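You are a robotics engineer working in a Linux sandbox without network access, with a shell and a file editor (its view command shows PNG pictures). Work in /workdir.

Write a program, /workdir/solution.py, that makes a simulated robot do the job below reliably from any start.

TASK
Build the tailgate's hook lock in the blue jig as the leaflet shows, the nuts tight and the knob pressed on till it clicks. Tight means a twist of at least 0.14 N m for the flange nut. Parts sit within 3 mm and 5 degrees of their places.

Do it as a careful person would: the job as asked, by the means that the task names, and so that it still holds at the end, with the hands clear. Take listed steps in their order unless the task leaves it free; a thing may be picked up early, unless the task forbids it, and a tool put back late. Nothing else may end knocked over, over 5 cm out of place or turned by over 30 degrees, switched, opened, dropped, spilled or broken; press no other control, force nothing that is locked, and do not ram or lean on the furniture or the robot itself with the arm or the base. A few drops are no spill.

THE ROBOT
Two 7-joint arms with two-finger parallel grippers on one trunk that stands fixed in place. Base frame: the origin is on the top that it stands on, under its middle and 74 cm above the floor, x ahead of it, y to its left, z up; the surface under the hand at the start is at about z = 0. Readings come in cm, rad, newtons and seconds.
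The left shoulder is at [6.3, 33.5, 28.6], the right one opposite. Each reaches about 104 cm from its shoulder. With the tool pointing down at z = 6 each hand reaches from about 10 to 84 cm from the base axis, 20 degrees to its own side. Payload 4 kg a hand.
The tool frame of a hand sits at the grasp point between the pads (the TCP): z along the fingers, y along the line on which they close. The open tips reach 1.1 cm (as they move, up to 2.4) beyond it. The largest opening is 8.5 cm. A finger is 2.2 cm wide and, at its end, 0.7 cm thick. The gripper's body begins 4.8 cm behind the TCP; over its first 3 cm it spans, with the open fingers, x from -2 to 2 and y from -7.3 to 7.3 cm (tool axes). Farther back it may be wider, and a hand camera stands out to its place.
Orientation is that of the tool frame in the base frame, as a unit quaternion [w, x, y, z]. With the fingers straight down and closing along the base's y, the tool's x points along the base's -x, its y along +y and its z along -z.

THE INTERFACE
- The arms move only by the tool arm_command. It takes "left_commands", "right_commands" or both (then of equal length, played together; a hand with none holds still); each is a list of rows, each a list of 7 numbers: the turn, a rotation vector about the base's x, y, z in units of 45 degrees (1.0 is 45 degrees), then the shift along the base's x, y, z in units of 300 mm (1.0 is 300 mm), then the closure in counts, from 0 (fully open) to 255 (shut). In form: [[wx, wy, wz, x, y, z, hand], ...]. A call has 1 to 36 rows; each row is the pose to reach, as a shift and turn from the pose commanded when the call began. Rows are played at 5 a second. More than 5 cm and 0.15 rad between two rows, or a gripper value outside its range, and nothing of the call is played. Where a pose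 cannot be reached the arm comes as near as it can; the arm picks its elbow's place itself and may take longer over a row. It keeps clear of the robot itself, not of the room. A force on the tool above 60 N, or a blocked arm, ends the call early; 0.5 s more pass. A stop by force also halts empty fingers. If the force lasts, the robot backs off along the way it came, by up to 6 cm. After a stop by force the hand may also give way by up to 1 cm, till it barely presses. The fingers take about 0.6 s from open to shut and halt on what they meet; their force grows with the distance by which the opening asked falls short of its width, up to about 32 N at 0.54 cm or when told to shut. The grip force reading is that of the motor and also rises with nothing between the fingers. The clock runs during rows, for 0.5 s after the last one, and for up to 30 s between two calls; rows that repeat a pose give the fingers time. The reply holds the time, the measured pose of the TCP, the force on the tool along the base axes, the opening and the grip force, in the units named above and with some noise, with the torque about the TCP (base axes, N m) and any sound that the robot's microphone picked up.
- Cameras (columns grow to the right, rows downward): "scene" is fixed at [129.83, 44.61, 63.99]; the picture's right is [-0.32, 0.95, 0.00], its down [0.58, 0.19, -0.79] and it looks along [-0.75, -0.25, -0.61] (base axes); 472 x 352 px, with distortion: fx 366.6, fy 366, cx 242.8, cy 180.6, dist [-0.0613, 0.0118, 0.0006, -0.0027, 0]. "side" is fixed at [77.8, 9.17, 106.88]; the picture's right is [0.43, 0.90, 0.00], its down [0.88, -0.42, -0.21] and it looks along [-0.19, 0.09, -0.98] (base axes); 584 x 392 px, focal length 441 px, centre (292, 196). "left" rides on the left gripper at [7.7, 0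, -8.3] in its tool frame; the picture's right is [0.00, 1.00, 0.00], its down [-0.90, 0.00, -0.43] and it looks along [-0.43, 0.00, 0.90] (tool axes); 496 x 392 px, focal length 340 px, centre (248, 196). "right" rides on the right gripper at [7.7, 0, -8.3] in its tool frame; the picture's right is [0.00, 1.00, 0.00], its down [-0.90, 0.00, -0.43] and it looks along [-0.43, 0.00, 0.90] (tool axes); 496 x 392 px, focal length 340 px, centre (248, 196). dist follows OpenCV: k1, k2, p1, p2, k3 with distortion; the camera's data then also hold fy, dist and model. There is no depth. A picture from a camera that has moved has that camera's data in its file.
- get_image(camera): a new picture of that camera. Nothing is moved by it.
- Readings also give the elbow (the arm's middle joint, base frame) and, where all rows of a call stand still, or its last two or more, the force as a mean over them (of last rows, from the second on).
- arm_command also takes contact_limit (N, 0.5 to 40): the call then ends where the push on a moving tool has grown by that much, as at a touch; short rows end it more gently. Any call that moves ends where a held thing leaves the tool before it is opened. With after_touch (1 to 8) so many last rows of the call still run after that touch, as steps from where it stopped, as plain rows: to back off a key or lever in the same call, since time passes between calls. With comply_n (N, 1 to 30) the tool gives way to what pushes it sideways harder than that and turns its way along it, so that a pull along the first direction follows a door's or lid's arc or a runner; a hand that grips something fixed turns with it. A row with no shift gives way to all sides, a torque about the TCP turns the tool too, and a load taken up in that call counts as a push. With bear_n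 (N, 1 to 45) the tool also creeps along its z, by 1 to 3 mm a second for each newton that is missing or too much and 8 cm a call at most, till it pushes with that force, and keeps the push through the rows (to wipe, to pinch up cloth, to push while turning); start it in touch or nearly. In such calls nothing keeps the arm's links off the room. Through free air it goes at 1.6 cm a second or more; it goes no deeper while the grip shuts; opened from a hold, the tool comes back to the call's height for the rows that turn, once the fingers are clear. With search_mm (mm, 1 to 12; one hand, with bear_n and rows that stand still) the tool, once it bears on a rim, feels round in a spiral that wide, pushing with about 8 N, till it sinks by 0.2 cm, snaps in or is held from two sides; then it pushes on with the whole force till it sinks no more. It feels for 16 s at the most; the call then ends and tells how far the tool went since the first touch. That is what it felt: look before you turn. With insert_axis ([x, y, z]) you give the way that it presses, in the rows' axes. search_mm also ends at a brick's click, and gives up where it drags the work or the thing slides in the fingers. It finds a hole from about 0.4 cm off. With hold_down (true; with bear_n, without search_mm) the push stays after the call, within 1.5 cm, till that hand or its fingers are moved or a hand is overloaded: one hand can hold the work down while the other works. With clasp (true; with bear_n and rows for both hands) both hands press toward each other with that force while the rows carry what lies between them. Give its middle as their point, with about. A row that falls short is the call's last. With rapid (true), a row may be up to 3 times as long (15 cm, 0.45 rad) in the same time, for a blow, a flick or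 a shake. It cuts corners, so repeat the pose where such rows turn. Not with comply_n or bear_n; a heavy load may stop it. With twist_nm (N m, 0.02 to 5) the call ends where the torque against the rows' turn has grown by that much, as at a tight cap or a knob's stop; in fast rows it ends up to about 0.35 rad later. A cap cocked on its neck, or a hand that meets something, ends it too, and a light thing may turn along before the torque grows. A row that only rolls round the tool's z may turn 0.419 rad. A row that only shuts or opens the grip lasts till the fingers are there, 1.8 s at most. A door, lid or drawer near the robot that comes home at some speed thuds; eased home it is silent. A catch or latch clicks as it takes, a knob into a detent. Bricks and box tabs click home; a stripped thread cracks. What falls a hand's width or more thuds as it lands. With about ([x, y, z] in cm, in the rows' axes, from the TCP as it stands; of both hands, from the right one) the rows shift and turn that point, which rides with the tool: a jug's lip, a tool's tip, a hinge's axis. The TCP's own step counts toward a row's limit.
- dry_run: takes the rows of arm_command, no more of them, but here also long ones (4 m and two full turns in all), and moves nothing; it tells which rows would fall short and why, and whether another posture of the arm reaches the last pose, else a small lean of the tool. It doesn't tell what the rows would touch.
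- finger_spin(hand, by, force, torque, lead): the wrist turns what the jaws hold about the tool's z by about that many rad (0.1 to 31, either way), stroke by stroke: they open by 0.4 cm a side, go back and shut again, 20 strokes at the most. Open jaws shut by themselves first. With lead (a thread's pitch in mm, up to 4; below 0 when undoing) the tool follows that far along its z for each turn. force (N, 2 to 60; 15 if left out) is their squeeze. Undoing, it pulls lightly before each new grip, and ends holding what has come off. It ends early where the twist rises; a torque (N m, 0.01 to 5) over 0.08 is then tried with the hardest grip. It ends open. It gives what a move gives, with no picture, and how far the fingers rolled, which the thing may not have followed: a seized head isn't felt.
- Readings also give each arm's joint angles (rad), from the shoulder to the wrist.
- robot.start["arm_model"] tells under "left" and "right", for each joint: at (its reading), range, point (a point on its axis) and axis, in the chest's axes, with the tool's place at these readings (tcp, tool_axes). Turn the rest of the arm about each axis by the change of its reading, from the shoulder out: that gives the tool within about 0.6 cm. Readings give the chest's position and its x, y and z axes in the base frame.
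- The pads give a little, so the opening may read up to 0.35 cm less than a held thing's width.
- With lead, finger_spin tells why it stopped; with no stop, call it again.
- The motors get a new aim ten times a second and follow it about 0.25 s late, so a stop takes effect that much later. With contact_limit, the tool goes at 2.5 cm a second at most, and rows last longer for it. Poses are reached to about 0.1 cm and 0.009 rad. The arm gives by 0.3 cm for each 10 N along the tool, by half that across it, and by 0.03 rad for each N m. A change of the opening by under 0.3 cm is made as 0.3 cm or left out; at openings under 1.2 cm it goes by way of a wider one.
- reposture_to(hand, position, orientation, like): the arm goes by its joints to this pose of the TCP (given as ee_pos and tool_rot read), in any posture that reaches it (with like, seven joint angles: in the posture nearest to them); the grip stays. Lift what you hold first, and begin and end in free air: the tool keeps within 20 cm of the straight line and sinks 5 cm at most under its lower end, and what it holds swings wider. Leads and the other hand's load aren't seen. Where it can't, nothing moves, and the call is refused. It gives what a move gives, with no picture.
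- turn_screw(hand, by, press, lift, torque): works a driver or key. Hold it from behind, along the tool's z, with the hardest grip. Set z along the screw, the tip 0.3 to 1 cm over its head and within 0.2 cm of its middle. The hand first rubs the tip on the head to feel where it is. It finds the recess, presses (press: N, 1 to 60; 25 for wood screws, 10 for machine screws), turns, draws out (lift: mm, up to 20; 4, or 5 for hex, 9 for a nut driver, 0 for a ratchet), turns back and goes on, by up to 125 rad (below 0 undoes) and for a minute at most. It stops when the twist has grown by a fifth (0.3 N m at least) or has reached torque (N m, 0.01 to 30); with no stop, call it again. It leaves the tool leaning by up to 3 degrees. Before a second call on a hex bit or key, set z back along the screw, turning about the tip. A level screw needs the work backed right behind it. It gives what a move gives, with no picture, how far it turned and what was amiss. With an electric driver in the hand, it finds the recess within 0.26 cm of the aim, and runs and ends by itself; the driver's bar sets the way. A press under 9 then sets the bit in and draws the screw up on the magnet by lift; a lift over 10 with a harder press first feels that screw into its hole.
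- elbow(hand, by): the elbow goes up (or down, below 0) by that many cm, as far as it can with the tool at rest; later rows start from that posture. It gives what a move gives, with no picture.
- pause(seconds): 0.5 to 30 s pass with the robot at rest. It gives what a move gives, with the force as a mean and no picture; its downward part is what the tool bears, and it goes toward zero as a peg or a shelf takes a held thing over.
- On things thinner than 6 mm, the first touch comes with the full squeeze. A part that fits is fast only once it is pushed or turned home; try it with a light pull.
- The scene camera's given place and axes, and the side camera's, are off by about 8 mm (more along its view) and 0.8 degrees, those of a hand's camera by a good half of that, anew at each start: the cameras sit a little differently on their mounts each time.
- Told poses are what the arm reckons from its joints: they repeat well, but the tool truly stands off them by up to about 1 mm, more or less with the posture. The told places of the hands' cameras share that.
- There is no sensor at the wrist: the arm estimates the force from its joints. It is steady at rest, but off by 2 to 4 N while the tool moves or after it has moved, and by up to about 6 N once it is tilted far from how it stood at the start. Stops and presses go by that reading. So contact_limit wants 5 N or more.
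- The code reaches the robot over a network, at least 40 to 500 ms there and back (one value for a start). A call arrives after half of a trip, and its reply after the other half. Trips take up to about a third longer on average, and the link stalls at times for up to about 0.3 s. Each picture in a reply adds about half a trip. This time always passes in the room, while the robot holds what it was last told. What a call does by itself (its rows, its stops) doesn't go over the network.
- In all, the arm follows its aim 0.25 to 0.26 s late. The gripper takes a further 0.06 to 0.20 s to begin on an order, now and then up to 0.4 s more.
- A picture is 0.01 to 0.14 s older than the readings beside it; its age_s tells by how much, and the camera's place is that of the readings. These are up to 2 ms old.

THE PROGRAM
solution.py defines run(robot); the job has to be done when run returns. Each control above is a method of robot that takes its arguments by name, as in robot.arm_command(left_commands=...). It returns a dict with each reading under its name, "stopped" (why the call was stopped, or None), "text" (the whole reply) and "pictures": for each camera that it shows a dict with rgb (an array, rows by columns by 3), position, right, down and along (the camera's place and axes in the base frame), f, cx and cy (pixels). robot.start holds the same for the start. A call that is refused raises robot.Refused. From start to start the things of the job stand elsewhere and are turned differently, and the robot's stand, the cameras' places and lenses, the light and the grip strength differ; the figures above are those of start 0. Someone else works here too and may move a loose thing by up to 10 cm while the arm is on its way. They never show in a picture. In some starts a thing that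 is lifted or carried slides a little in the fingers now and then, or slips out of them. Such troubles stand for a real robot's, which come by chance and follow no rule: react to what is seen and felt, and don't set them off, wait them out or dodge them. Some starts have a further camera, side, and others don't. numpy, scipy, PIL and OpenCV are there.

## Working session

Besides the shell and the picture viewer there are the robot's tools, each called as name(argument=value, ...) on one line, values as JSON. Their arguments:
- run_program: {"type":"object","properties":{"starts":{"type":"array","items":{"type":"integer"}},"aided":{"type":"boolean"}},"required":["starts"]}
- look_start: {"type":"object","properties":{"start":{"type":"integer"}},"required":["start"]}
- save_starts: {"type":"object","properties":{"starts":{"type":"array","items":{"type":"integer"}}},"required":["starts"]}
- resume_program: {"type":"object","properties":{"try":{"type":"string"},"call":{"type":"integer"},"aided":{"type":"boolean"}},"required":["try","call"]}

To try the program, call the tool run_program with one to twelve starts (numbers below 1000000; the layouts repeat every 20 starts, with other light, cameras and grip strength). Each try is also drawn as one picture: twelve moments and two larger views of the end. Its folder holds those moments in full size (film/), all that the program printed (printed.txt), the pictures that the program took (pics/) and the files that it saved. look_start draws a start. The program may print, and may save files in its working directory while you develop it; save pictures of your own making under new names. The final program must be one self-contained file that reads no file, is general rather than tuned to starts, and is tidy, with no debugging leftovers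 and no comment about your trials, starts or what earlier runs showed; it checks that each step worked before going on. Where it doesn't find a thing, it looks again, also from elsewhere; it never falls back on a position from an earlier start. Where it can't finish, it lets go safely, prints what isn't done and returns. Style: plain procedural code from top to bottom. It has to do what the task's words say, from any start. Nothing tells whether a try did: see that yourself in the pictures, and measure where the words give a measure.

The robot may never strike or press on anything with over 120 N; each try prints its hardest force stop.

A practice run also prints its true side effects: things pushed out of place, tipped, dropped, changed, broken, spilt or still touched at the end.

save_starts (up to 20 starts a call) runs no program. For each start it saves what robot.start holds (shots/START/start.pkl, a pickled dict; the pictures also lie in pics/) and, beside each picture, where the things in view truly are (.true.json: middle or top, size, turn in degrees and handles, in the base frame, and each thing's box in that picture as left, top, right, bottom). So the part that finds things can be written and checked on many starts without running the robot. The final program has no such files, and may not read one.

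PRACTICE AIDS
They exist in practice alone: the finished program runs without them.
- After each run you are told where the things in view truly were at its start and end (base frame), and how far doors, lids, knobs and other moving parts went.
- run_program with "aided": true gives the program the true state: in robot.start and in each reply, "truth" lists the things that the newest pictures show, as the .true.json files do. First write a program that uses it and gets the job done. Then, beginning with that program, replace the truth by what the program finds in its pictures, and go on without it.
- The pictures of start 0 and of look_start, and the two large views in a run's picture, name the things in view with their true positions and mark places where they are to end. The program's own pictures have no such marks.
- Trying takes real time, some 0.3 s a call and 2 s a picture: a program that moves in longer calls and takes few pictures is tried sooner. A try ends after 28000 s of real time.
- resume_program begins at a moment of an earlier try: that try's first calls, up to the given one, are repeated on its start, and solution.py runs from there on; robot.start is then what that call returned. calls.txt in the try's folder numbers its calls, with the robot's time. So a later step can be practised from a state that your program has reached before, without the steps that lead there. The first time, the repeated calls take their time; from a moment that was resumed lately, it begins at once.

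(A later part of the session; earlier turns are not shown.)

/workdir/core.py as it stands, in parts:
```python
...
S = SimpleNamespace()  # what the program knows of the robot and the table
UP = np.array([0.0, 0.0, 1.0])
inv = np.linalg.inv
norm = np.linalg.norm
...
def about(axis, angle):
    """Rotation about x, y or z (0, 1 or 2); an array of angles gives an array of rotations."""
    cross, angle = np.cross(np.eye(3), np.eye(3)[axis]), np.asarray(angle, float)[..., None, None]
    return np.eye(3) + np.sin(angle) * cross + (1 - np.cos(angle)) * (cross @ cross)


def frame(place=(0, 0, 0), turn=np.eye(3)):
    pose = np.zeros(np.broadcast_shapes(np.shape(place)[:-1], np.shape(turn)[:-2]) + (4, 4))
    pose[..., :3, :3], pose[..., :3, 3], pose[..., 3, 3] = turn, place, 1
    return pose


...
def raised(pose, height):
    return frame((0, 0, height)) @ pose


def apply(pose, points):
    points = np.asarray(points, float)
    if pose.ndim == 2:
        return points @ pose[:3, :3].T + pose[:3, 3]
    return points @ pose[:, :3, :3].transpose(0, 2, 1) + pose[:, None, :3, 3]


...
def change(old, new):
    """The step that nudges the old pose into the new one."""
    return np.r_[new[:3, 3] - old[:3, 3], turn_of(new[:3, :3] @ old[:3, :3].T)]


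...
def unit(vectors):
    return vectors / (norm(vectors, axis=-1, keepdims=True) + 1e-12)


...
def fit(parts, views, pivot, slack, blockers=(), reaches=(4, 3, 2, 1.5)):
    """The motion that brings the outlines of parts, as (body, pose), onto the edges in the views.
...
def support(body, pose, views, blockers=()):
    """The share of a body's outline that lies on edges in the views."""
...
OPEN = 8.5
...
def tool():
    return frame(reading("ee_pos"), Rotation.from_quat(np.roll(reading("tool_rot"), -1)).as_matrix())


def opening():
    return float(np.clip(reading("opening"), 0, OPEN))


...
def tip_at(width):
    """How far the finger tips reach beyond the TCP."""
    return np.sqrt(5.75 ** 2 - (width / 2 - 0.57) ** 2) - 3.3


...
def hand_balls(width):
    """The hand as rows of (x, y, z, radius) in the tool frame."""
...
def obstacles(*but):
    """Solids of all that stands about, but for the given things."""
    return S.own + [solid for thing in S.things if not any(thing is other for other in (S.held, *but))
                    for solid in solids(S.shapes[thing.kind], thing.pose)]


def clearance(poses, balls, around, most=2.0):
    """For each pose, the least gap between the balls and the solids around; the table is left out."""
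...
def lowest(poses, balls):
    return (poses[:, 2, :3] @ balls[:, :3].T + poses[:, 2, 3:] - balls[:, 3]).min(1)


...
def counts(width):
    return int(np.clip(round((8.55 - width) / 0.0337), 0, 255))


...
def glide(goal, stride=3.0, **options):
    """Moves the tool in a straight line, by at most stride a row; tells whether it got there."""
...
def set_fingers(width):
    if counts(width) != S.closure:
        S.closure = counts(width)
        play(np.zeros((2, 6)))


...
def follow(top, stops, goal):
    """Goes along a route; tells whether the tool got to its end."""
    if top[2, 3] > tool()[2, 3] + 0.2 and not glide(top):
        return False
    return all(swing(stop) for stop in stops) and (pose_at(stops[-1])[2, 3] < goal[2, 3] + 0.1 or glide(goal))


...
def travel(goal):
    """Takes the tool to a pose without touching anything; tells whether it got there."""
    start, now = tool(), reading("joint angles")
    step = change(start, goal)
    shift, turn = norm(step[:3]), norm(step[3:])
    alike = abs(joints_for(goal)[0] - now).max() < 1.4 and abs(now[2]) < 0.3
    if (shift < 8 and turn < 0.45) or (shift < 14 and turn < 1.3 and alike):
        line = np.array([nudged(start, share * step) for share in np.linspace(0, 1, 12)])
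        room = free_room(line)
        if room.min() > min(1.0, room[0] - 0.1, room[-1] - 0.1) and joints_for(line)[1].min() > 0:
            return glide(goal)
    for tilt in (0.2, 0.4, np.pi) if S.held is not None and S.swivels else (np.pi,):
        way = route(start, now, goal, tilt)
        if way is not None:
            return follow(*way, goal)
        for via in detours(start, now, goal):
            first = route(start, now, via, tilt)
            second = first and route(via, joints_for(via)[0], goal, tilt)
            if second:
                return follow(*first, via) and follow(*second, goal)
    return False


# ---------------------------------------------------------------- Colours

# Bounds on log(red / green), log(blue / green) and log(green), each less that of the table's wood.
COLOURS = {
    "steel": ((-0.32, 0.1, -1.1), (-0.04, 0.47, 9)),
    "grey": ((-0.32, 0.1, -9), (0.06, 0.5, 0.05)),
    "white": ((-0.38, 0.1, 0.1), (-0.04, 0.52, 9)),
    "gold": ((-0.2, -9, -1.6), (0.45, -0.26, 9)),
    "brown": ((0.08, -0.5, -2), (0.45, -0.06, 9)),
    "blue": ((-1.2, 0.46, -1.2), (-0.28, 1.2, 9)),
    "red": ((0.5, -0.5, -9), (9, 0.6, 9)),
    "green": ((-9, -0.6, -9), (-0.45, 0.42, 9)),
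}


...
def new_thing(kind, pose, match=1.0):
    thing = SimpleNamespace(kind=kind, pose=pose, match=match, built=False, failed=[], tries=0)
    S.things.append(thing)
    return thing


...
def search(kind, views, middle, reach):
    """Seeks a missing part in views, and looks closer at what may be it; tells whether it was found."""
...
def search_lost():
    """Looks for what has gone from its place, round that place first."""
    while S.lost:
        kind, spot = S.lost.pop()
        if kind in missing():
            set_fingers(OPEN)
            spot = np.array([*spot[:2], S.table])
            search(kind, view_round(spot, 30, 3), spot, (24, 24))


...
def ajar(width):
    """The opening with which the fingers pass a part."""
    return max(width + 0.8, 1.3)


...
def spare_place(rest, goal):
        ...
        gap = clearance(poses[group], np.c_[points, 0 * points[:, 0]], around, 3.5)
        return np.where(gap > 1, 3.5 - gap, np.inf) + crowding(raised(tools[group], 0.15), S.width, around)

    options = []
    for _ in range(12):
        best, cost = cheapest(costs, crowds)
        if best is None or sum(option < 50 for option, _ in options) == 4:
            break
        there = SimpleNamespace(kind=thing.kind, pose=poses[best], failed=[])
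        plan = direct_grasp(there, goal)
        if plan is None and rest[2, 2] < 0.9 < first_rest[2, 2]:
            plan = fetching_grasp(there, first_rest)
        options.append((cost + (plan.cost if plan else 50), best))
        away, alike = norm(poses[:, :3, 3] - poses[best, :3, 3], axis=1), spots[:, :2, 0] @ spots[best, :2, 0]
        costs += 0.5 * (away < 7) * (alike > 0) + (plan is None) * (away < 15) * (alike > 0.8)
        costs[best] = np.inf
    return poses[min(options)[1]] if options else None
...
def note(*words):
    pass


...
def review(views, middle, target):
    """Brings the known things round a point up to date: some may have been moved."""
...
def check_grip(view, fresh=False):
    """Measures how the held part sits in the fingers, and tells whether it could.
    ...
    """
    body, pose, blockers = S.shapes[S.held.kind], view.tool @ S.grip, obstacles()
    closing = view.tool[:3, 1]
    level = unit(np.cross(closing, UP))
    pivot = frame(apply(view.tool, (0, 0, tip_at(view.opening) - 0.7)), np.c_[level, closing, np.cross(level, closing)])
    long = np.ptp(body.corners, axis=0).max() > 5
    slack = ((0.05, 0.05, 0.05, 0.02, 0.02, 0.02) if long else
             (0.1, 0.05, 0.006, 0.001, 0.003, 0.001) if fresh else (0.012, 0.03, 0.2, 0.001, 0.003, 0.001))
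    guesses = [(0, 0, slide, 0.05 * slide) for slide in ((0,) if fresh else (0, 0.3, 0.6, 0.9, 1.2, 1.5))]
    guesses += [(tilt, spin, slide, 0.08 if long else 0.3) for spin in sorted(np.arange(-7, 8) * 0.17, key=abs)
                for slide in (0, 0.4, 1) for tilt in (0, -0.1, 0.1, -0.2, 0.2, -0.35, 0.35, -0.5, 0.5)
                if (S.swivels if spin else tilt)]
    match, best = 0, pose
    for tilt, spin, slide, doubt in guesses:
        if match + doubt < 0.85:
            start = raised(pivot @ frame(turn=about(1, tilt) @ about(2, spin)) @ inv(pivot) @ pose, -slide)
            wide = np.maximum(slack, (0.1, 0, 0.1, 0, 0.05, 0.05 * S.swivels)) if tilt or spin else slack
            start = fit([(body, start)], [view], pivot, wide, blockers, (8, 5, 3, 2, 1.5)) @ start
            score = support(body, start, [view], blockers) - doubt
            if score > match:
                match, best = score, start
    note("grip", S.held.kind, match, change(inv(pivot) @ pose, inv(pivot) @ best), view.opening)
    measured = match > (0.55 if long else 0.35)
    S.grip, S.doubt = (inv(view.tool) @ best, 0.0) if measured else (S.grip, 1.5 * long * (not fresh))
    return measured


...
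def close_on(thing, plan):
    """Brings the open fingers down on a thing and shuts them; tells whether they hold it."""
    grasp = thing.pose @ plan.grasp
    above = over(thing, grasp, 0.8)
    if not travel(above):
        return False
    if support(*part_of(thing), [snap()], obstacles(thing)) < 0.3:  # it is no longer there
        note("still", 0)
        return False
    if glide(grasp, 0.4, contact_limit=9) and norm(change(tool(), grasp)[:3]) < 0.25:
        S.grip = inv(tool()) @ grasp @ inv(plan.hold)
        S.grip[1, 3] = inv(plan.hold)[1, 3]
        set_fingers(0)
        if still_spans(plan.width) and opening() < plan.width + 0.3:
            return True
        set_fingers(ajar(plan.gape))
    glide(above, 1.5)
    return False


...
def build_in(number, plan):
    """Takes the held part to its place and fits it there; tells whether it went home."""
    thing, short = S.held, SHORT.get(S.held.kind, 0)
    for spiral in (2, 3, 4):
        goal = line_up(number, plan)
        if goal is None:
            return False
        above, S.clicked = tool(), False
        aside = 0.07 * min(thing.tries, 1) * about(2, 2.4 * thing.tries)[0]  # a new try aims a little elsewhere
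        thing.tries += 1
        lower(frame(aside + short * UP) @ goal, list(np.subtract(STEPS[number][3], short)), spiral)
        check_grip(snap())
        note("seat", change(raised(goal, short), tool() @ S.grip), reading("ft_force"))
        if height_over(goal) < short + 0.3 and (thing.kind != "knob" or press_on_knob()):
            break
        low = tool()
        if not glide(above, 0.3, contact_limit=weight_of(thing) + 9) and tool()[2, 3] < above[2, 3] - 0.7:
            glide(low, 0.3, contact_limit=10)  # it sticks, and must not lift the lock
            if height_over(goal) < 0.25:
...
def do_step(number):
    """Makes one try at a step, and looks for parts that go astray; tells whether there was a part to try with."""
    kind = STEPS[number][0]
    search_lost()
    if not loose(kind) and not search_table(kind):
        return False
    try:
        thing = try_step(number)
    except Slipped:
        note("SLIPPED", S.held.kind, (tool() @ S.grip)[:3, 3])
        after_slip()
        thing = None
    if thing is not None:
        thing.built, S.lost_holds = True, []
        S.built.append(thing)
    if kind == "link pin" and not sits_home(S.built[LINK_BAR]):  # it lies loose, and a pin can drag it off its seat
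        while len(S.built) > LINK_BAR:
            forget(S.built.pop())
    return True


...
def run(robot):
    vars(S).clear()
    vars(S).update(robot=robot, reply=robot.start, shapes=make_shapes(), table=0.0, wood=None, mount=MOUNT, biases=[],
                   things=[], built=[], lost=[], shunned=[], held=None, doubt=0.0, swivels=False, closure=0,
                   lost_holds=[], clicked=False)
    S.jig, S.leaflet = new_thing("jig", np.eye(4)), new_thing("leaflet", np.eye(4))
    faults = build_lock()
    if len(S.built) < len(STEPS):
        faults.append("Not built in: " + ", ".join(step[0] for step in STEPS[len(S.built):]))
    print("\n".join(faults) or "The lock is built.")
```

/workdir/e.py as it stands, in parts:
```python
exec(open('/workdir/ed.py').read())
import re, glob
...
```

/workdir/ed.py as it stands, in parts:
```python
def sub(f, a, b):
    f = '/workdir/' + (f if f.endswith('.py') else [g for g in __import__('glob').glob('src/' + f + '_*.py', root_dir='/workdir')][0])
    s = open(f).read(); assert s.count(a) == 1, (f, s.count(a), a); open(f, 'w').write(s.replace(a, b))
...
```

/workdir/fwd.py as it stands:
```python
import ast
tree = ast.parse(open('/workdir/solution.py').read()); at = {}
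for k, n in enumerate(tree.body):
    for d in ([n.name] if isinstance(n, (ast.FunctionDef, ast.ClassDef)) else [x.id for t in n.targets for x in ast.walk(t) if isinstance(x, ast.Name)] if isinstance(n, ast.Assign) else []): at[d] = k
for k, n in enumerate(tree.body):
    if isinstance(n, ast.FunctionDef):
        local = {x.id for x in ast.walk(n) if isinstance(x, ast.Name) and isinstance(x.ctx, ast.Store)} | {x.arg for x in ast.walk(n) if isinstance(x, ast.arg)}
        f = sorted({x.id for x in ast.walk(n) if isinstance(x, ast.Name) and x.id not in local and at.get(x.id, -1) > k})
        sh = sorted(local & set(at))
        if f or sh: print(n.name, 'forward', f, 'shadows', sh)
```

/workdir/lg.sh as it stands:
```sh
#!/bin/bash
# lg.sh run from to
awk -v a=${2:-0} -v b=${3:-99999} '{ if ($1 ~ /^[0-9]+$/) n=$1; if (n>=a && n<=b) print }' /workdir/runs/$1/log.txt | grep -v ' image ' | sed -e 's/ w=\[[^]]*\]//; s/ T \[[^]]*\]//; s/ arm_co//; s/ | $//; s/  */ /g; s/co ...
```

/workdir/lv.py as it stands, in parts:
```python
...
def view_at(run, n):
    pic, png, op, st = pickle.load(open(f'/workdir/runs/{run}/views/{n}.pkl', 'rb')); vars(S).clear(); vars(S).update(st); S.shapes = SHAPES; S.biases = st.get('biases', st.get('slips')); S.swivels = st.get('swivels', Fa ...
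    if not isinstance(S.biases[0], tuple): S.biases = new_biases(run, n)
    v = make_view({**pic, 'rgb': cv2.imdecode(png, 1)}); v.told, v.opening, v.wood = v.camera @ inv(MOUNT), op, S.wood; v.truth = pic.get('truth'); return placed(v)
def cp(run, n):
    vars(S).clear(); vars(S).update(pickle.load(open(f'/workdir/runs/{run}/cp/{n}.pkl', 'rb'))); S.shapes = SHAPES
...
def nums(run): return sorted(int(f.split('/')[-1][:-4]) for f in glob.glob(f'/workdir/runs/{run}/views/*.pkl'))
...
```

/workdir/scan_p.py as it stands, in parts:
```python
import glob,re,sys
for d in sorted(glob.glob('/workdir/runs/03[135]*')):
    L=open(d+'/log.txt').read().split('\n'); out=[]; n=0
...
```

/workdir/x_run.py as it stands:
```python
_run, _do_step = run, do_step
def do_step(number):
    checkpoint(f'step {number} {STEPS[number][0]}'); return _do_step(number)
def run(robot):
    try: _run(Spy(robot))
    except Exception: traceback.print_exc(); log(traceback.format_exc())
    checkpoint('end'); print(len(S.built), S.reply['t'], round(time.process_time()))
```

View /workdir/v/a.png

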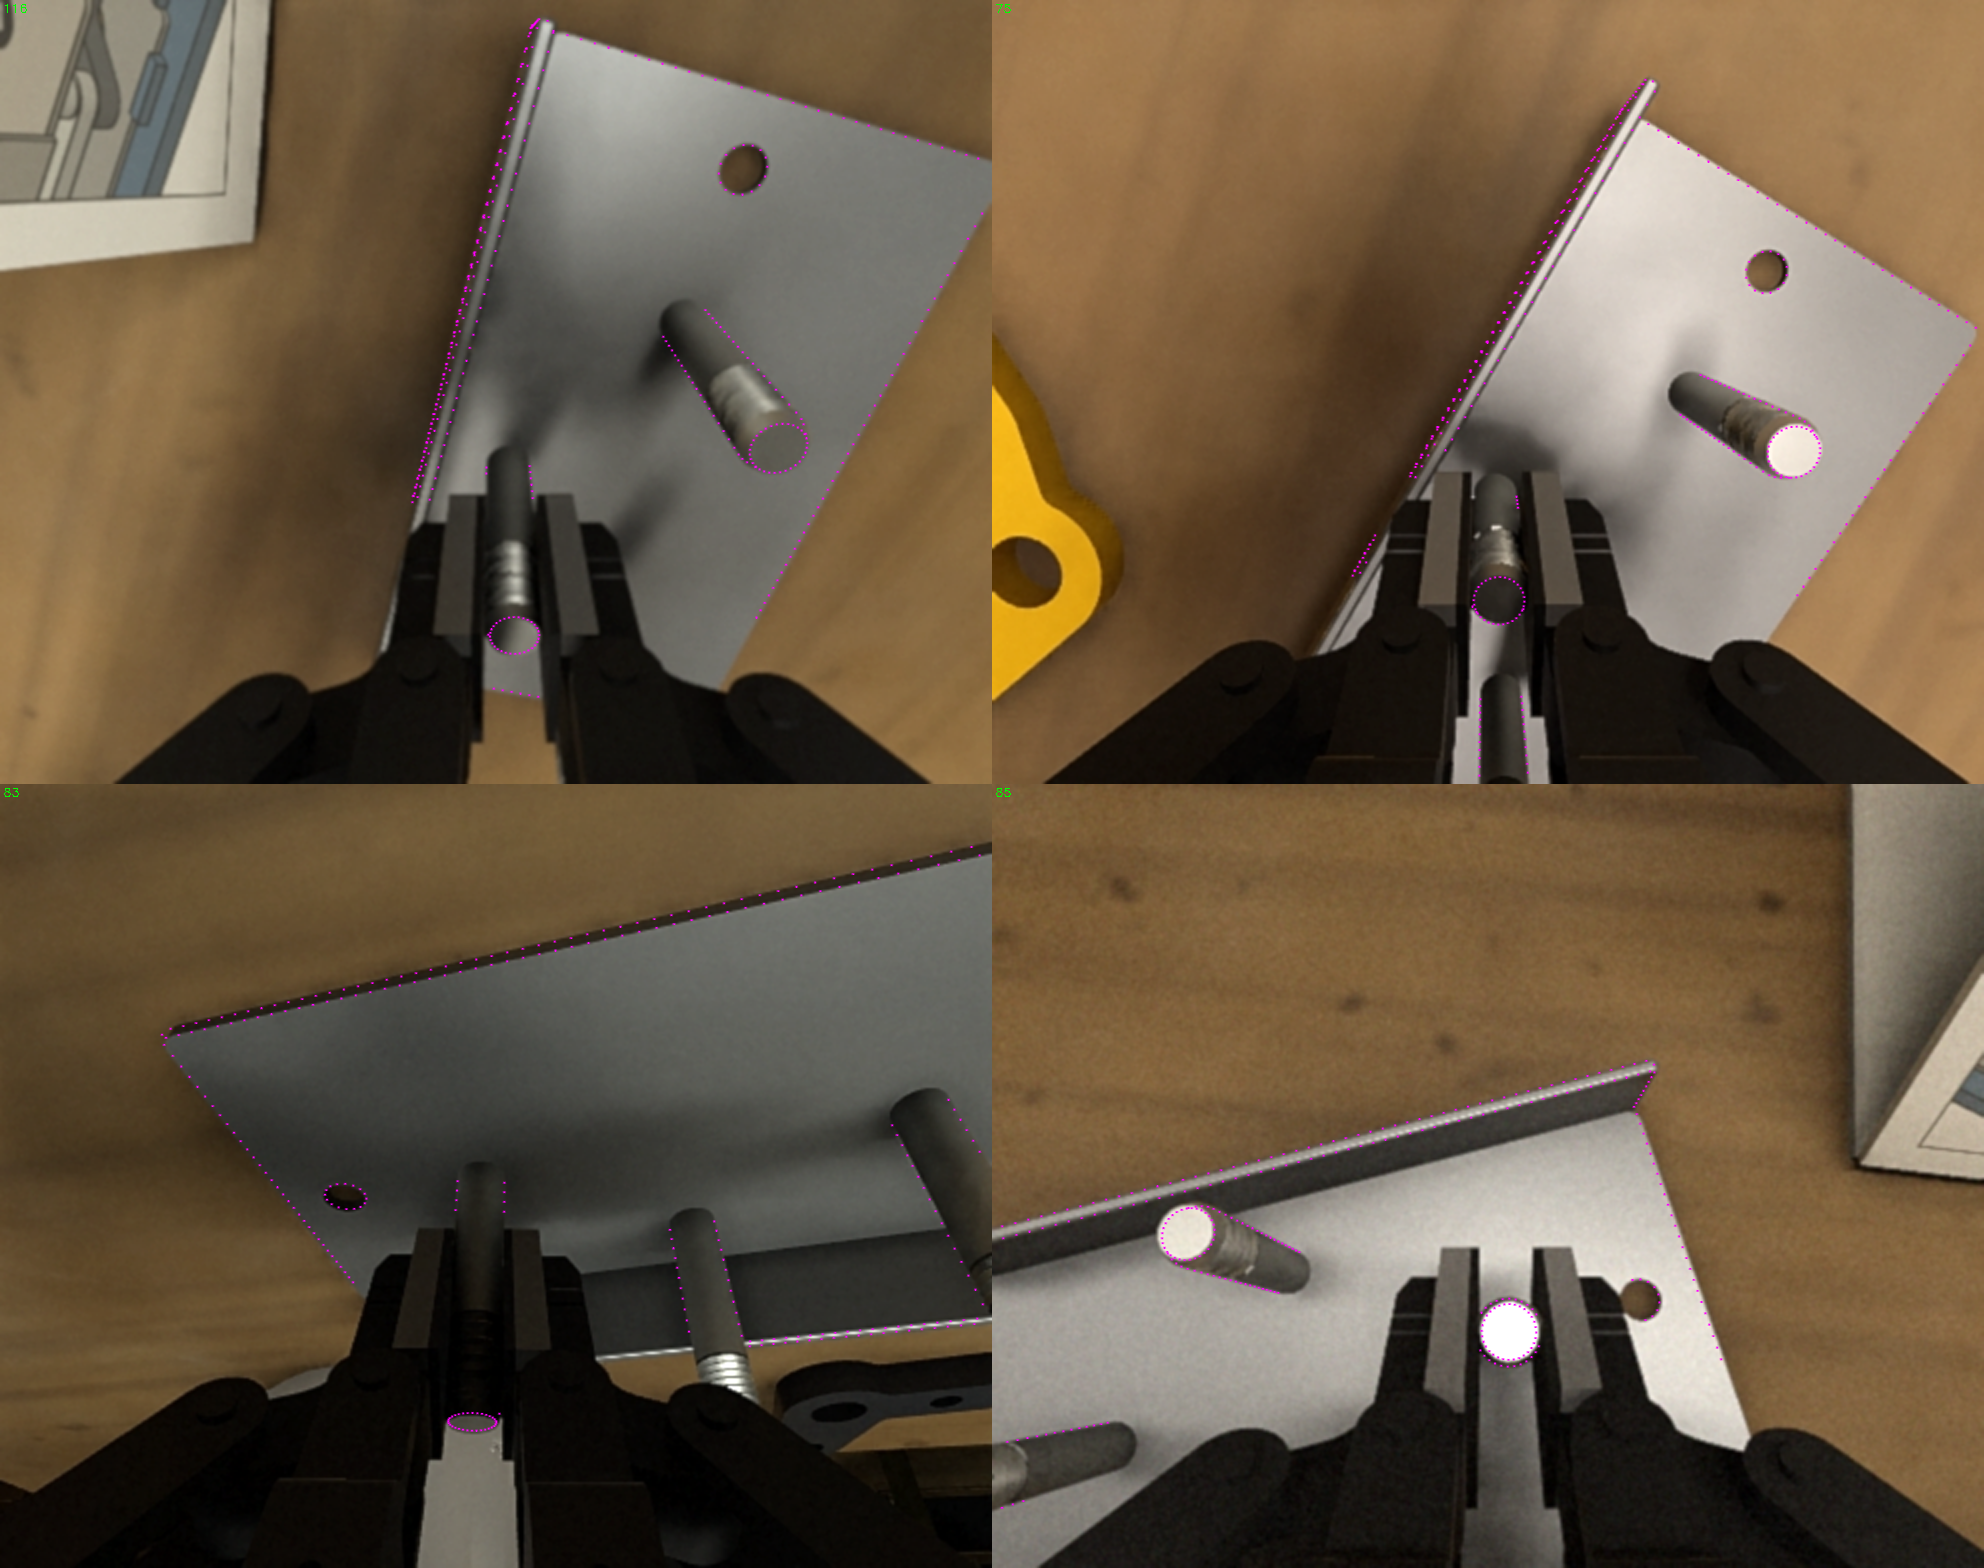

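```bash
cd /workdir; cat ed.py; python - <<'E'
exec(open('/workdir/ed.py').read())
sub('h', """        if match + doubt < 0.85:
            start = raised(pivot @ frame(turn=about(1, tilt) @ about(2, spin)) @ inv(pivot) @ pose, -slide)
            wide = np.maximum(slack, (0.1, 0, 0.1, 0, 0.05, 0.05 * S.swivels)) if tilt or spin else slack
            start = fit([(body, start)], [view], pivot, wide, blockers, (8, 5, 3, 2, 1.5)) @ start
            score = support(body, start, [view], blockers) - doubt
            if score > match:
                match, best = score, start
""", """        start = raised(pivot @ frame(turn=about(1, tilt) @ about(2, spin)) @ inv(pivot) @ pose, -slide)
        wide = np.maximum(slack, (0.1, 0, 0.1, 0, 0.05, 0.05 * S.swivels)) if tilt or spin else slack
        for reaches in (far, near) if long and not doubt else (far,):
            if match + doubt < 0.85:
                fitted = fit([(body, start)], [view], pivot, wide, blockers, reaches) @ start
                score = support(body, fitted, [view], blockers) - doubt
                if score > match:
                    match, best = score, fitted
""")
sub('h', """    match, best = 0, pose
""", """    far, near = (8, 5, 3, 2, 1.5), (3, 2, 1.5)  # a far search may mix up the edges of a wall that is seen edge on
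    match, best = 0, pose
""")
sub('d', """                return follow(*first, via) and follow(*second, goal)
    return False
""", """                return follow(*first, via) and follow(*second, goal)
    return False


def ready_fingers(width):
    \"\"\"Sets the empty fingers to a width, after rising till nothing is in their way.\"\"\"
    before = opening()
    sweep = np.vstack([hand_balls(between) for between in np.linspace(before, width, 15)])
    poses = np.array([raised(tool(), up) for up in np.arange(0, 14, 1.5)])
    first_free = np.argmax(np.minimum(clearance(poses, sweep, obstacles(), 0.5), lowest(poses, sweep) - S.table))
    if first_free and counts(width) != S.closure:
        travel(poses[first_free])
    set_fingers(width)
    if opening() > width + 0.5:  # they have met something after all
        set_fingers(before)
        glide(raised(tool(), 6), 0.5, contact_limit=10)
        set_fingers(width)
""")
sub('h', """        set_fingers(ajar(plan.gape))
        review(""", """        ready_fingers(ajar(plan.gape))
        review(""")
sub('h', """    set_fingers(ajar(plan.gape))
    note("plan\"""", """    ready_fingers(ajar(plan.gape))
    note("plan\"""")
sub('f', """            set_fingers(OPEN)
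""", """            ready_fingers(OPEN)
""")
sub('f', """    set_fingers(OPEN)
    return any""", """    ready_fingers(OPEN)
    return any""")
sub('i', """        aside = 0.07 * min(thing.tries, 1) * about(2, 2.4 * thing.tries)[0]  # a new try aims a little elsewhere
        thing.tries += 1
""", """        aside = 0.07 * min(S.tries, 1) * about(2, 2.4 * S.tries)[0]  # a new try aims a little elsewhere
        S.tries += 1
""")
sub('i', "thing.built, S.lost_holds = True, []", "thing.built, S.lost_holds, S.tries = True, [], 0")
sub('e', ", failed=[], tries=0)", ", failed=[])")
sub('r', "lost_holds=[], clicked=False)", "lost_holds=[], tries=0, clicked=False)")
E
grep -n "tries" src/*.py; python build.py; python fwd.py
```

```text
def sub(f, a, b):
    f = '/workdir/' + (f if f.endswith('.py') else [g for g in __import__('glob').glob('src/' + f + '_*.py', root_dir='/workdir')][0])
    s = open(f).read(); assert s.count(a) == 1, (f, s.count(a), a); open(f, 'w').write(s.replace(a, b))
def redef(f, text):
    """replace a top-level def by name"""
    import re
    f = '/workdir/' + [g for g in __import__('glob').glob('src/' + f + '_*.py', root_dir='/workdir')][0]
    name = re.match(r'def (\w+)', text.strip()).group(1); s = open(f).read()
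    m = re.search(r'^def ' + name + r'\(.*?(?=\n\n\n|\n*\Z)', s, re.S | re.M); assert m, name
    open(f, 'w').write(s[:m.start()] + text.strip() + s[m.end():])
src/i_build.py:112:        aside = 0.07 * min(S.tries, 1) * about(2, 2.4 * S.tries)[0]  # a new try aims a little elsewhere
src/i_build.py:113:        S.tries += 1
src/i_build.py:180:        thing.built, S.lost_holds, S.tries = True, [], 0
src/r_run.py:71:                   lost_holds=[], tries=0, clicked=False)
undefined set() long [] lines 1991
```

```bash
cd /workdir; cat > t_rf.py <<'E'
exec(open('/workdir/lv.py').read().split("if __name__")[0])
import collections
calls=[]
def travel(p): calls.append(round(p[2,3]-tool()[2,3],1)); return True
def set_fingers(w): S.reply[S.hand+'_opening']=w
cp('035_start92',54); ready_fingers(1.8); print('92:',calls)
cnt=collections.Counter(); t=time.time(); n=0
for run in ('035_start92','035_start116','033_start75','033_start83','033_start86'):
    for f in sorted(glob.glob(f'/workdir/runs/{run}/cp/*.pkl'),key=lambda f:int(f.split('/')[-1][:-4])):
        for w in (1.3,3.8,8.5):
            cp(run,int(f.split('/')[-1][:-4])); calls.clear(); ready_fingers(w); n+=1
            if calls: cnt[len(S.built),S.built[-1].kind if S.built else '',w,calls[0]]+=1
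print(n,(time.time()-t)/n, sorted(cnt.items()))
def note(*a): print('  ',*[round(float(x),3) if isinstance(x,(float,np.floating)) else x for x in a])
for run,ns in (('035_start116',(56,58,60,62,65)),('035_start116',(95,97,99,101,104)),('033_start75',(56,58,63,65))):
    g=None; print(run)
    for k in ns:
        v=view_at(run,k)
        if g is not None: S.grip=g
        check_grip(v,g is None); g=S.grip
E
python t_rf.py
```

```text
92: [np.float64(3.0)]
366 0.029489650752375033 [((0, '', 1.3, np.float64(3.0)), 1), ((0, '', 3.8, np.float64(3.0)), 1), ((2, 'buffer', 1.3, np.float64(1.5)), 4), ((2, 'buffer', 1.3, np.float64(3.0)), 1), ((3, 'bush', 1.3, np.float64(1.5)), 4), ((3, 'bush', 1.3, np.float64(3.0)), 1), ((3, 'bush', 8.5, np.float64(1.5)), 1), ((4, 'bush', 1.3, np.float64(1.5)), 4), ((4, 'bush', 1.3, np.float64(3.0)), 1), ((5, 'washer', 1.3, np.float64(4.5)), 5), ((5, 'washer', 8.5, np.float64(1.5)), 4), ((6, 'washer', 1.3, np.float64(4.5)), 5), ((6, 'washer', 8.5, np.float64(1.5)), 2), ((9, 'link bar', 8.5, np.float64(1.5)), 5), ((12, 'collar', 1.3, np.float64(1.5)), 4), ((12, 'collar', 1.3, np.float64(3.0)), 1), ((12, 'collar', 8.5, np.float64(1.5)), 3), ((13, 'collar', 1.3, np.float64(1.5)), 2), ((13, 'collar', 1.3, np.float64(3.0)), 3), ((13, 'collar', 8.5, np.float64(1.5)), 2)]
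035_start116
   grip back plate 0.76 [-0.021 -0.011  0.081  0.002 -0.002  0.001] 0.96
   grip back plate 0.771 [ 0.01   0.172 -0.477  0.027 -0.002  0.006] 0.96
   grip back plate 0.729 [-0.007  0.005 -0.065  0.006 -0.003  0.001] 0.96
   grip back plate 0.717 [-0.01  -0.001  0.002  0.002 -0.001  0.   ] 0.96
   grip back plate 0.663 [ 0.067 -0.027  0.095 -0.008 -0.021  0.004] 0.96
035_start116
   grip back plate 0.798 [-0.038  0.003 -0.019  0.006  0.004  0.002] 0.96
   grip back plate 0.847 [-0.031 -0.05  -0.046 -0.015  0.003  0.006] 0.96
   grip back plate 0.829 [-0.002 -0.003  0.    -0.001 -0.001  0.   ] 0.96
   grip back plate 0.822 [-0.     0.012 -0.007  0.001 -0.     0.002] 0.96
   grip back plate 0.72 [ 0.088  0.011  0.028  0.003 -0.032  0.004] 0.96
033_start75
   grip back plate 0.845 [-0.027 -0.004  0.048  0.002 -0.002  0.001] 0.95
   grip back plate 0.832 [-0.005 -0.005  0.001 -0.     0.003 -0.002] 0.95
   grip back plate 0.895 [ 0.009 -0.01  -0.013 -0.002  0.001 -0.001] 0.95
   grip back plate 0.844 [-0.    -0.004  0.009  0.    -0.    -0.   ] 0.95
```

```bash
cd /workdir; cat > t_cg.py <<'E'
exec(open('/workdir/lv.py').read().split("if __name__")[0])
import re,sys
runs=sorted(d.split('/')[-1] for d in glob.glob('/workdir/runs/03[135]*'))[int(sys.argv[1])::2]
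for run in runs:
    n=0; seen=set(); prev=''
    for l in open(f'/workdir/runs/{run}/log.txt'):
        w=l.split()
        if w and w[0].isdigit():
            n=int(w[0])
            if w[1]!='image': prev=l
        if l.startswith('   # grip') and n not in seen and re.search('back plate|cover|hook|lever|link bar|safety',l):
            seen.add(n); fresh='2r d=[0. 0. 0.]' in prev and 'bear_n' not in prev
            if fresh: continue
            view=view_at(run,n); body,pose,bl=S.shapes[S.held.kind],view.tool@S.grip,obstacles()
            closing = view.tool[:3, 1]; level = unit(np.cross(closing, UP))
            pivot = frame(apply(view.tool, (0, 0, tip_at(view.opening) - 0.7)), np.c_[level, closing, np.cross(level, closing)])
            res=[]
            for slide,reach in ((0,(8,5,3,2,1.5)),(0,(3,2,1.5)),(.3,(8,5,3,2,1.5)),(.6,(8,5,3,2,1.5)),(.9,(8,5,3,2,1.5))):
                st=raised(pose,-slide); p=fit([(body,st)],[view],pivot,(0.05, 0.05, 0.05, 0.02, 0.02, 0.02),bl,reach)@st
                res.append((support(body,p,[view],bl),change(inv(pivot)@pose,inv(pivot)@p)))
                if res[0][0]>.85: break
            if len(res)>1:
                b=max(res,key=lambda r:r[0])
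                if norm(b[1][:3]-res[0][1][:3])>.1: print(run[4:],n,S.held.kind,' '.join(f'{s:.2f}({c[1]:.2f},{c[2]:.2f})' for s,c in res),flush=True)
E
(timeout 560 python t_cg.py 0 > o0.txt &  timeout 560 python t_cg.py 1 > o1.txt; wait); cat o0.txt o1.txt | sort -k3,3 -k1,1
```

```text
start116 104 back plate 0.59(-0.02,0.07) 0.56(-0.01,0.06) 0.62(0.05,-0.12) 0.57(-0.10,-0.63) 0.60(-0.07,-0.93)
start116 58 back plate 0.74(-0.01,-0.00) 0.74(-0.01,-0.00) 0.78(0.01,-0.53) 0.79(0.02,-0.60) 0.68(0.11,-0.85)
start116 97 back plate 0.70(-0.02,-0.02) 0.70(-0.02,-0.02) 0.77(-0.00,-0.56) 0.73(0.01,-0.65) 0.57(0.05,-0.87)
start68 62 back plate 0.79(-0.02,0.01) 0.79(-0.02,0.01) 0.79(0.07,-0.16) 0.72(0.11,-0.32) 0.65(0.12,-0.71)
start68 64 back plate 0.78(0.00,-0.00) 0.78(0.00,-0.00) 0.80(0.08,-0.16) 0.72(0.12,-0.32) 0.64(0.14,-0.72)
start68 69 back plate 0.82(-0.01,0.02) 0.82(-0.01,0.02) 0.83(0.04,-0.12) 0.68(-0.00,-0.56) 0.65(-0.01,-0.83)
start70 63 back plate 0.73(-0.00,0.05) 0.73(-0.00,0.06) 0.77(0.02,-0.12) 0.66(0.03,-0.24) 0.46(0.17,-0.81)
start70 70 back plate 0.83(-0.00,0.01) 0.82(-0.00,0.01) 0.83(0.01,-0.10) 0.73(0.02,-0.23) 0.57(-0.06,-0.77)
start73 76 back plate 0.74(0.10,-0.15) 0.82(0.00,0.00) 0.74(0.11,-0.19) 0.71(0.10,-0.31) 0.58(0.04,-0.93)
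start75 65 back plate 0.79(-0.00,0.04) 0.79(-0.00,0.04) 0.79(0.02,-0.11) 0.73(0.08,-0.71) 0.73(0.10,-0.83)
start85 59 back plate 0.82(-0.03,0.03) 0.82(-0.03,0.03) 0.83(-0.01,-0.10) 0.67(0.09,-0.57) 0.58(0.12,-0.81)
start85 65 back plate 0.79(0.00,0.00) 0.78(0.00,0.00) 0.80(0.02,-0.13) 0.58(0.12,-0.60) 0.57(0.15,-0.83)
start85 68 back plate 0.78(0.00,-0.00) 0.78(0.00,0.00) 0.85(0.01,-0.11) 0.68(0.01,-0.63) 0.73(-0.07,-0.80)
start74 472 cover plate 0.55(0.01,-0.04) 0.68(0.01,0.03) 0.91(0.02,-0.58) 0.96(0.01,-0.67) 0.97(-0.00,-0.75)
start77 367 cover plate 0.63(-0.01,-0.01) 0.75(-0.03,0.14) 0.75(-0.07,-0.29) 0.70(0.16,-0.59) 0.64(0.04,-0.83)
start77 369 cover plate 0.83(-0.01,-0.02) 0.86(-0.01,-0.02) 0.89(-0.01,-0.32) 0.85(-0.04,-0.61) 0.85(-0.03,-0.91)
start80 400 cover plate 0.65(-0.02,-0.04) 0.65(-0.02,-0.05) 0.84(-0.04,-0.57) 0.96(-0.03,-0.68) 0.89(-0.00,-0.77)
start116 339 hook 0.39(0.02,-0.11) 0.38(0.01,-0.08) 0.42(0.05,-0.43) 0.39(-0.00,-0.71) 0.45(-0.00,-1.07)
start68 277 hook 0.65(0.03,0.17) 0.66(0.04,0.16) 0.93(0.03,-0.60) 0.89(0.03,-0.63) 0.81(0.03,-0.67)
start72 251 hook 0.49(0.02,0.22) 0.30(0.00,0.01) 0.97(0.02,-0.45) 0.95(0.02,-0.48) 0.89(0.03,-0.53)
start68 228 lever 0.57(-0.00,-0.03) 0.54(0.03,-0.03) 0.57(0.01,-0.33) 0.53(-0.04,-0.70) 0.42(-0.02,-0.75)
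start68 235 lever 0.40(-0.01,-0.13) 0.39(0.03,-0.11) 0.94(0.00,-0.38) 0.89(0.00,-0.39) 0.45(-0.07,-0.75)
start77 207 lever 0.73(-0.00,-0.06) 0.59(-0.01,-0.04) 0.93(-0.00,-0.30) 0.79(-0.00,-0.32) 0.64(-0.00,-0.89)
start75 563 safety pin 0.41(-0.01,-0.01) 0.45(-0.03,-0.00) 0.38(-0.02,-0.30) 0.49(-0.04,-0.62) 0.44(0.01,-0.90)
start82 639 safety pin 0.83(0.00,0.01) 0.83(0.00,0.01) 0.84(0.01,-0.04) 0.39(-0.05,-0.63) 0.29(0.01,-0.68)
```

```bash
cd /workdir; python - <<'E'
exec(open('/workdir/ed.py').read())
sub('h', """    guesses = [(0, 0, slide, 0.05 * slide) for slide in ((0,) if fresh else (0, 0.3, 0.6, 0.9, 1.2, 1.5))]
""", """    guesses = [(0, 0, 0, 0)]
    guesses += [(0, 0, slide, 0.08 if long else 0.05 * slide) for slide in (0.3, 0.6, 0.9, 1.2, 1.5) if not fresh]
""")
E
python build.py; ./lg.sh 033_start77 358 380 200; cat > t_ch.py <<'E'
exec(open('/workdir/lv.py').read().split("if __name__")[0])
def note(*a): print('  ',*[round(float(x),3) if isinstance(x,(float,np.floating)) else x for x in a])
for run,ns in (('035_start116',(56,58,60,62,65)),('033_start77',[n for n in nums('033_start77') if 362<=n<=376])):
    g=None; print(run)
    for k in ns:
        v=view_at(run,k)
        if S.held is None: continue
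        old=S.grip
        if g is not None: S.grip=g
        print(k, 'old-new before', change(v.tool@old, v.tool@S.grip), end='')
        check_grip(v,g is None); g=S.grip
E
python t_ch.py
```

```text
undefined set() long [] lines 1992
359 t=597.8 3r d=[3.2 6.538 3.626] g=82 -> [78.53, 7.37, 14.91] F [-1.1, 0.9, -1.1] op 5.83 0.0 
 # review cover plate 0.972 [79.321 3.661 0.011] True
 # plan cover plate 11.645 False [83.149 2.917 2.682] 40.0
361 t=599.6 4r d=[ 4.591 -4.438 -9.552] g=82 -> [83.19, 2.87, 5.35] F [-1.1, 1.7, 0.6] op 5.83 0.0 
363 t=601.6 7r d=[-0.012 0.014 -2.676] g=82 {'cl': 9} -> [83.18, 2.92, 2.73] F [-2.0, 0.6, 0.4] op 5.83 0.1 
364 t=603.3 2r d=[0. 0. 0.] g=254 -> [83.17, 2.93, 2.74] F [-2.0, 0.5, -0.4] op 5.0 39.6 
 # grip cover plate 0.832 [-0.022 0.008 -0. -0.002 -0.001 0.003] 5.0
366 t=605.8 9r d=[0.008 0.009 4.03 ] g=254 {'cl': 11.6} -> [83.2, 2.96, 6.77] F [-0.8, 1.1, -3.5] op 5.0 40.2 
 # grip cover plate 0.799 [ 0.117 -0.071 -1.059 -0.008 -0.03 -0.008] 5.0
368 t=614.5 3r d=[-2.797 -7.897 0.044] g=254 -> [80.34, -4.95, 6.84] F [-1.2, 1.5, -4.0] op 5.0 39.2 
 # grip cover plate 0.878 [-0.007 -0.012 -0.321 -0.003 0.004 0.001] 5.0
370 t=615.4 1r d=[ 0.021 -0.006 -0.207] g=254 -> [80.39, -4.95, 6.55] F [-0.7, 1.1, -3.9] op 5.0 40.2 
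371 t=618.3 12r d=[ 0. -0.004 -2.535] g=254 {'cl': 6} -> [80.4, -4.94, 4.08] F [-0.4, 1.2, -4.0] op 5.0 39.4 
 # down -0.011 [77. -3. -0.11]
372 t=619.5 2r d=[0. 0. 0.] g=82 -> [80.4, -4.99, 4.06] F [-1.3, 2.2, -0.7] op 5.75 0.0 
373 t=620.5 2r d=[ 0.005 -0.024 1.524] g=82 -> [80.4, -5.04, 5.54] F [-0.9, 1.5, -1.7] op 5.75 0.0 
CHECKPOINT 373 step 13 cover plate
374 t=622.2 2r d=[0. 0. 0.] g=215 -> [80.36, -4.99, 5.56] F [-0.8, 1.4, -1.7] op 1.27 0.1 
375 t=623.8 1r d=[-0.028 0.01 2.993] g=215 -> [80.29, -4.88, 8.43] F [-1.3, 1.5, -1.5] op 1.27 0.1 
376 t=633.0 repost -> [75.08, -8.67, 12.95] F [0.3, 0.3, 0.8] op 1.27 0.1 
378 t=634.3 3r d=[ 6.004 -3.558 -0.021] g=215 -> [80.96, -12.3, 12.88] F [-1.8, -0.9, 1.0] op 1.27 0.1 
 # review cover plate 0.894 [77.185 -3.215 -0.039] True
 # plan cover plate 3.361 True [81.337 -5.358 3.062] 31.745
380 t=636.0 4r d=[ 0.291 6.892 -7.138] g=215 -> [81.38, -5.36, 5.81] F [-0.7, -0.6, 1.8] op 1.27 0.0 
035_start116
56 old-new before [0. 0. 0. 0. 0. 0.]   grip back plate 0.76 [-0.021 -0.011  0.081  0.002 -0.002  0.001] 0.96
58 old-new before [-0.022  0.175 -0.026  0.037  0.005  0.002]   grip back plate 0.753 [-0.     0.039 -0.146 -0.009  0.008  0.007] 0.96
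60 old-new before [-0.026  0.125  0.357  0.041 -0.001  0.001]   grip back plate 0.821 [-0.023 -0.07   0.087 -0.003 -0.005  0.   ] 0.96
62 old-new before [-0.024  0.19   0.495  0.047  0.002 -0.001]   grip back plate 0.838 [-0.003  0.008  0.01   0.001 -0.002  0.001] 0.96
65 old-new before [-0.03   0.178  0.495  0.047  0.004  0.   ]   grip back plate 0.774 [ 0.066  0.007  0.018  0.001 -0.025  0.004] 0.96
033_start77
365 old-new before [0. 0. 0. 0. 0. 0.]   grip cover plate 0.832 [-0.022  0.008 -0.    -0.002 -0.001  0.003] 5.0
367 old-new before [0. 0. 0. 0. 0. 0.]   grip cover plate 0.779 [ 0.117 -0.071 -1.059 -0.008 -0.03  -0.008] 5.0
369 old-new before [0. 0. 0. 0. 0. 0.]   grip cover plate 0.856 [-0.008 -0.009 -0.021 -0.004  0.004  0.001] 5.0
```

```bash
cd /workdir; python build.py dev.py x_run.py
```

```text
(no output)
```

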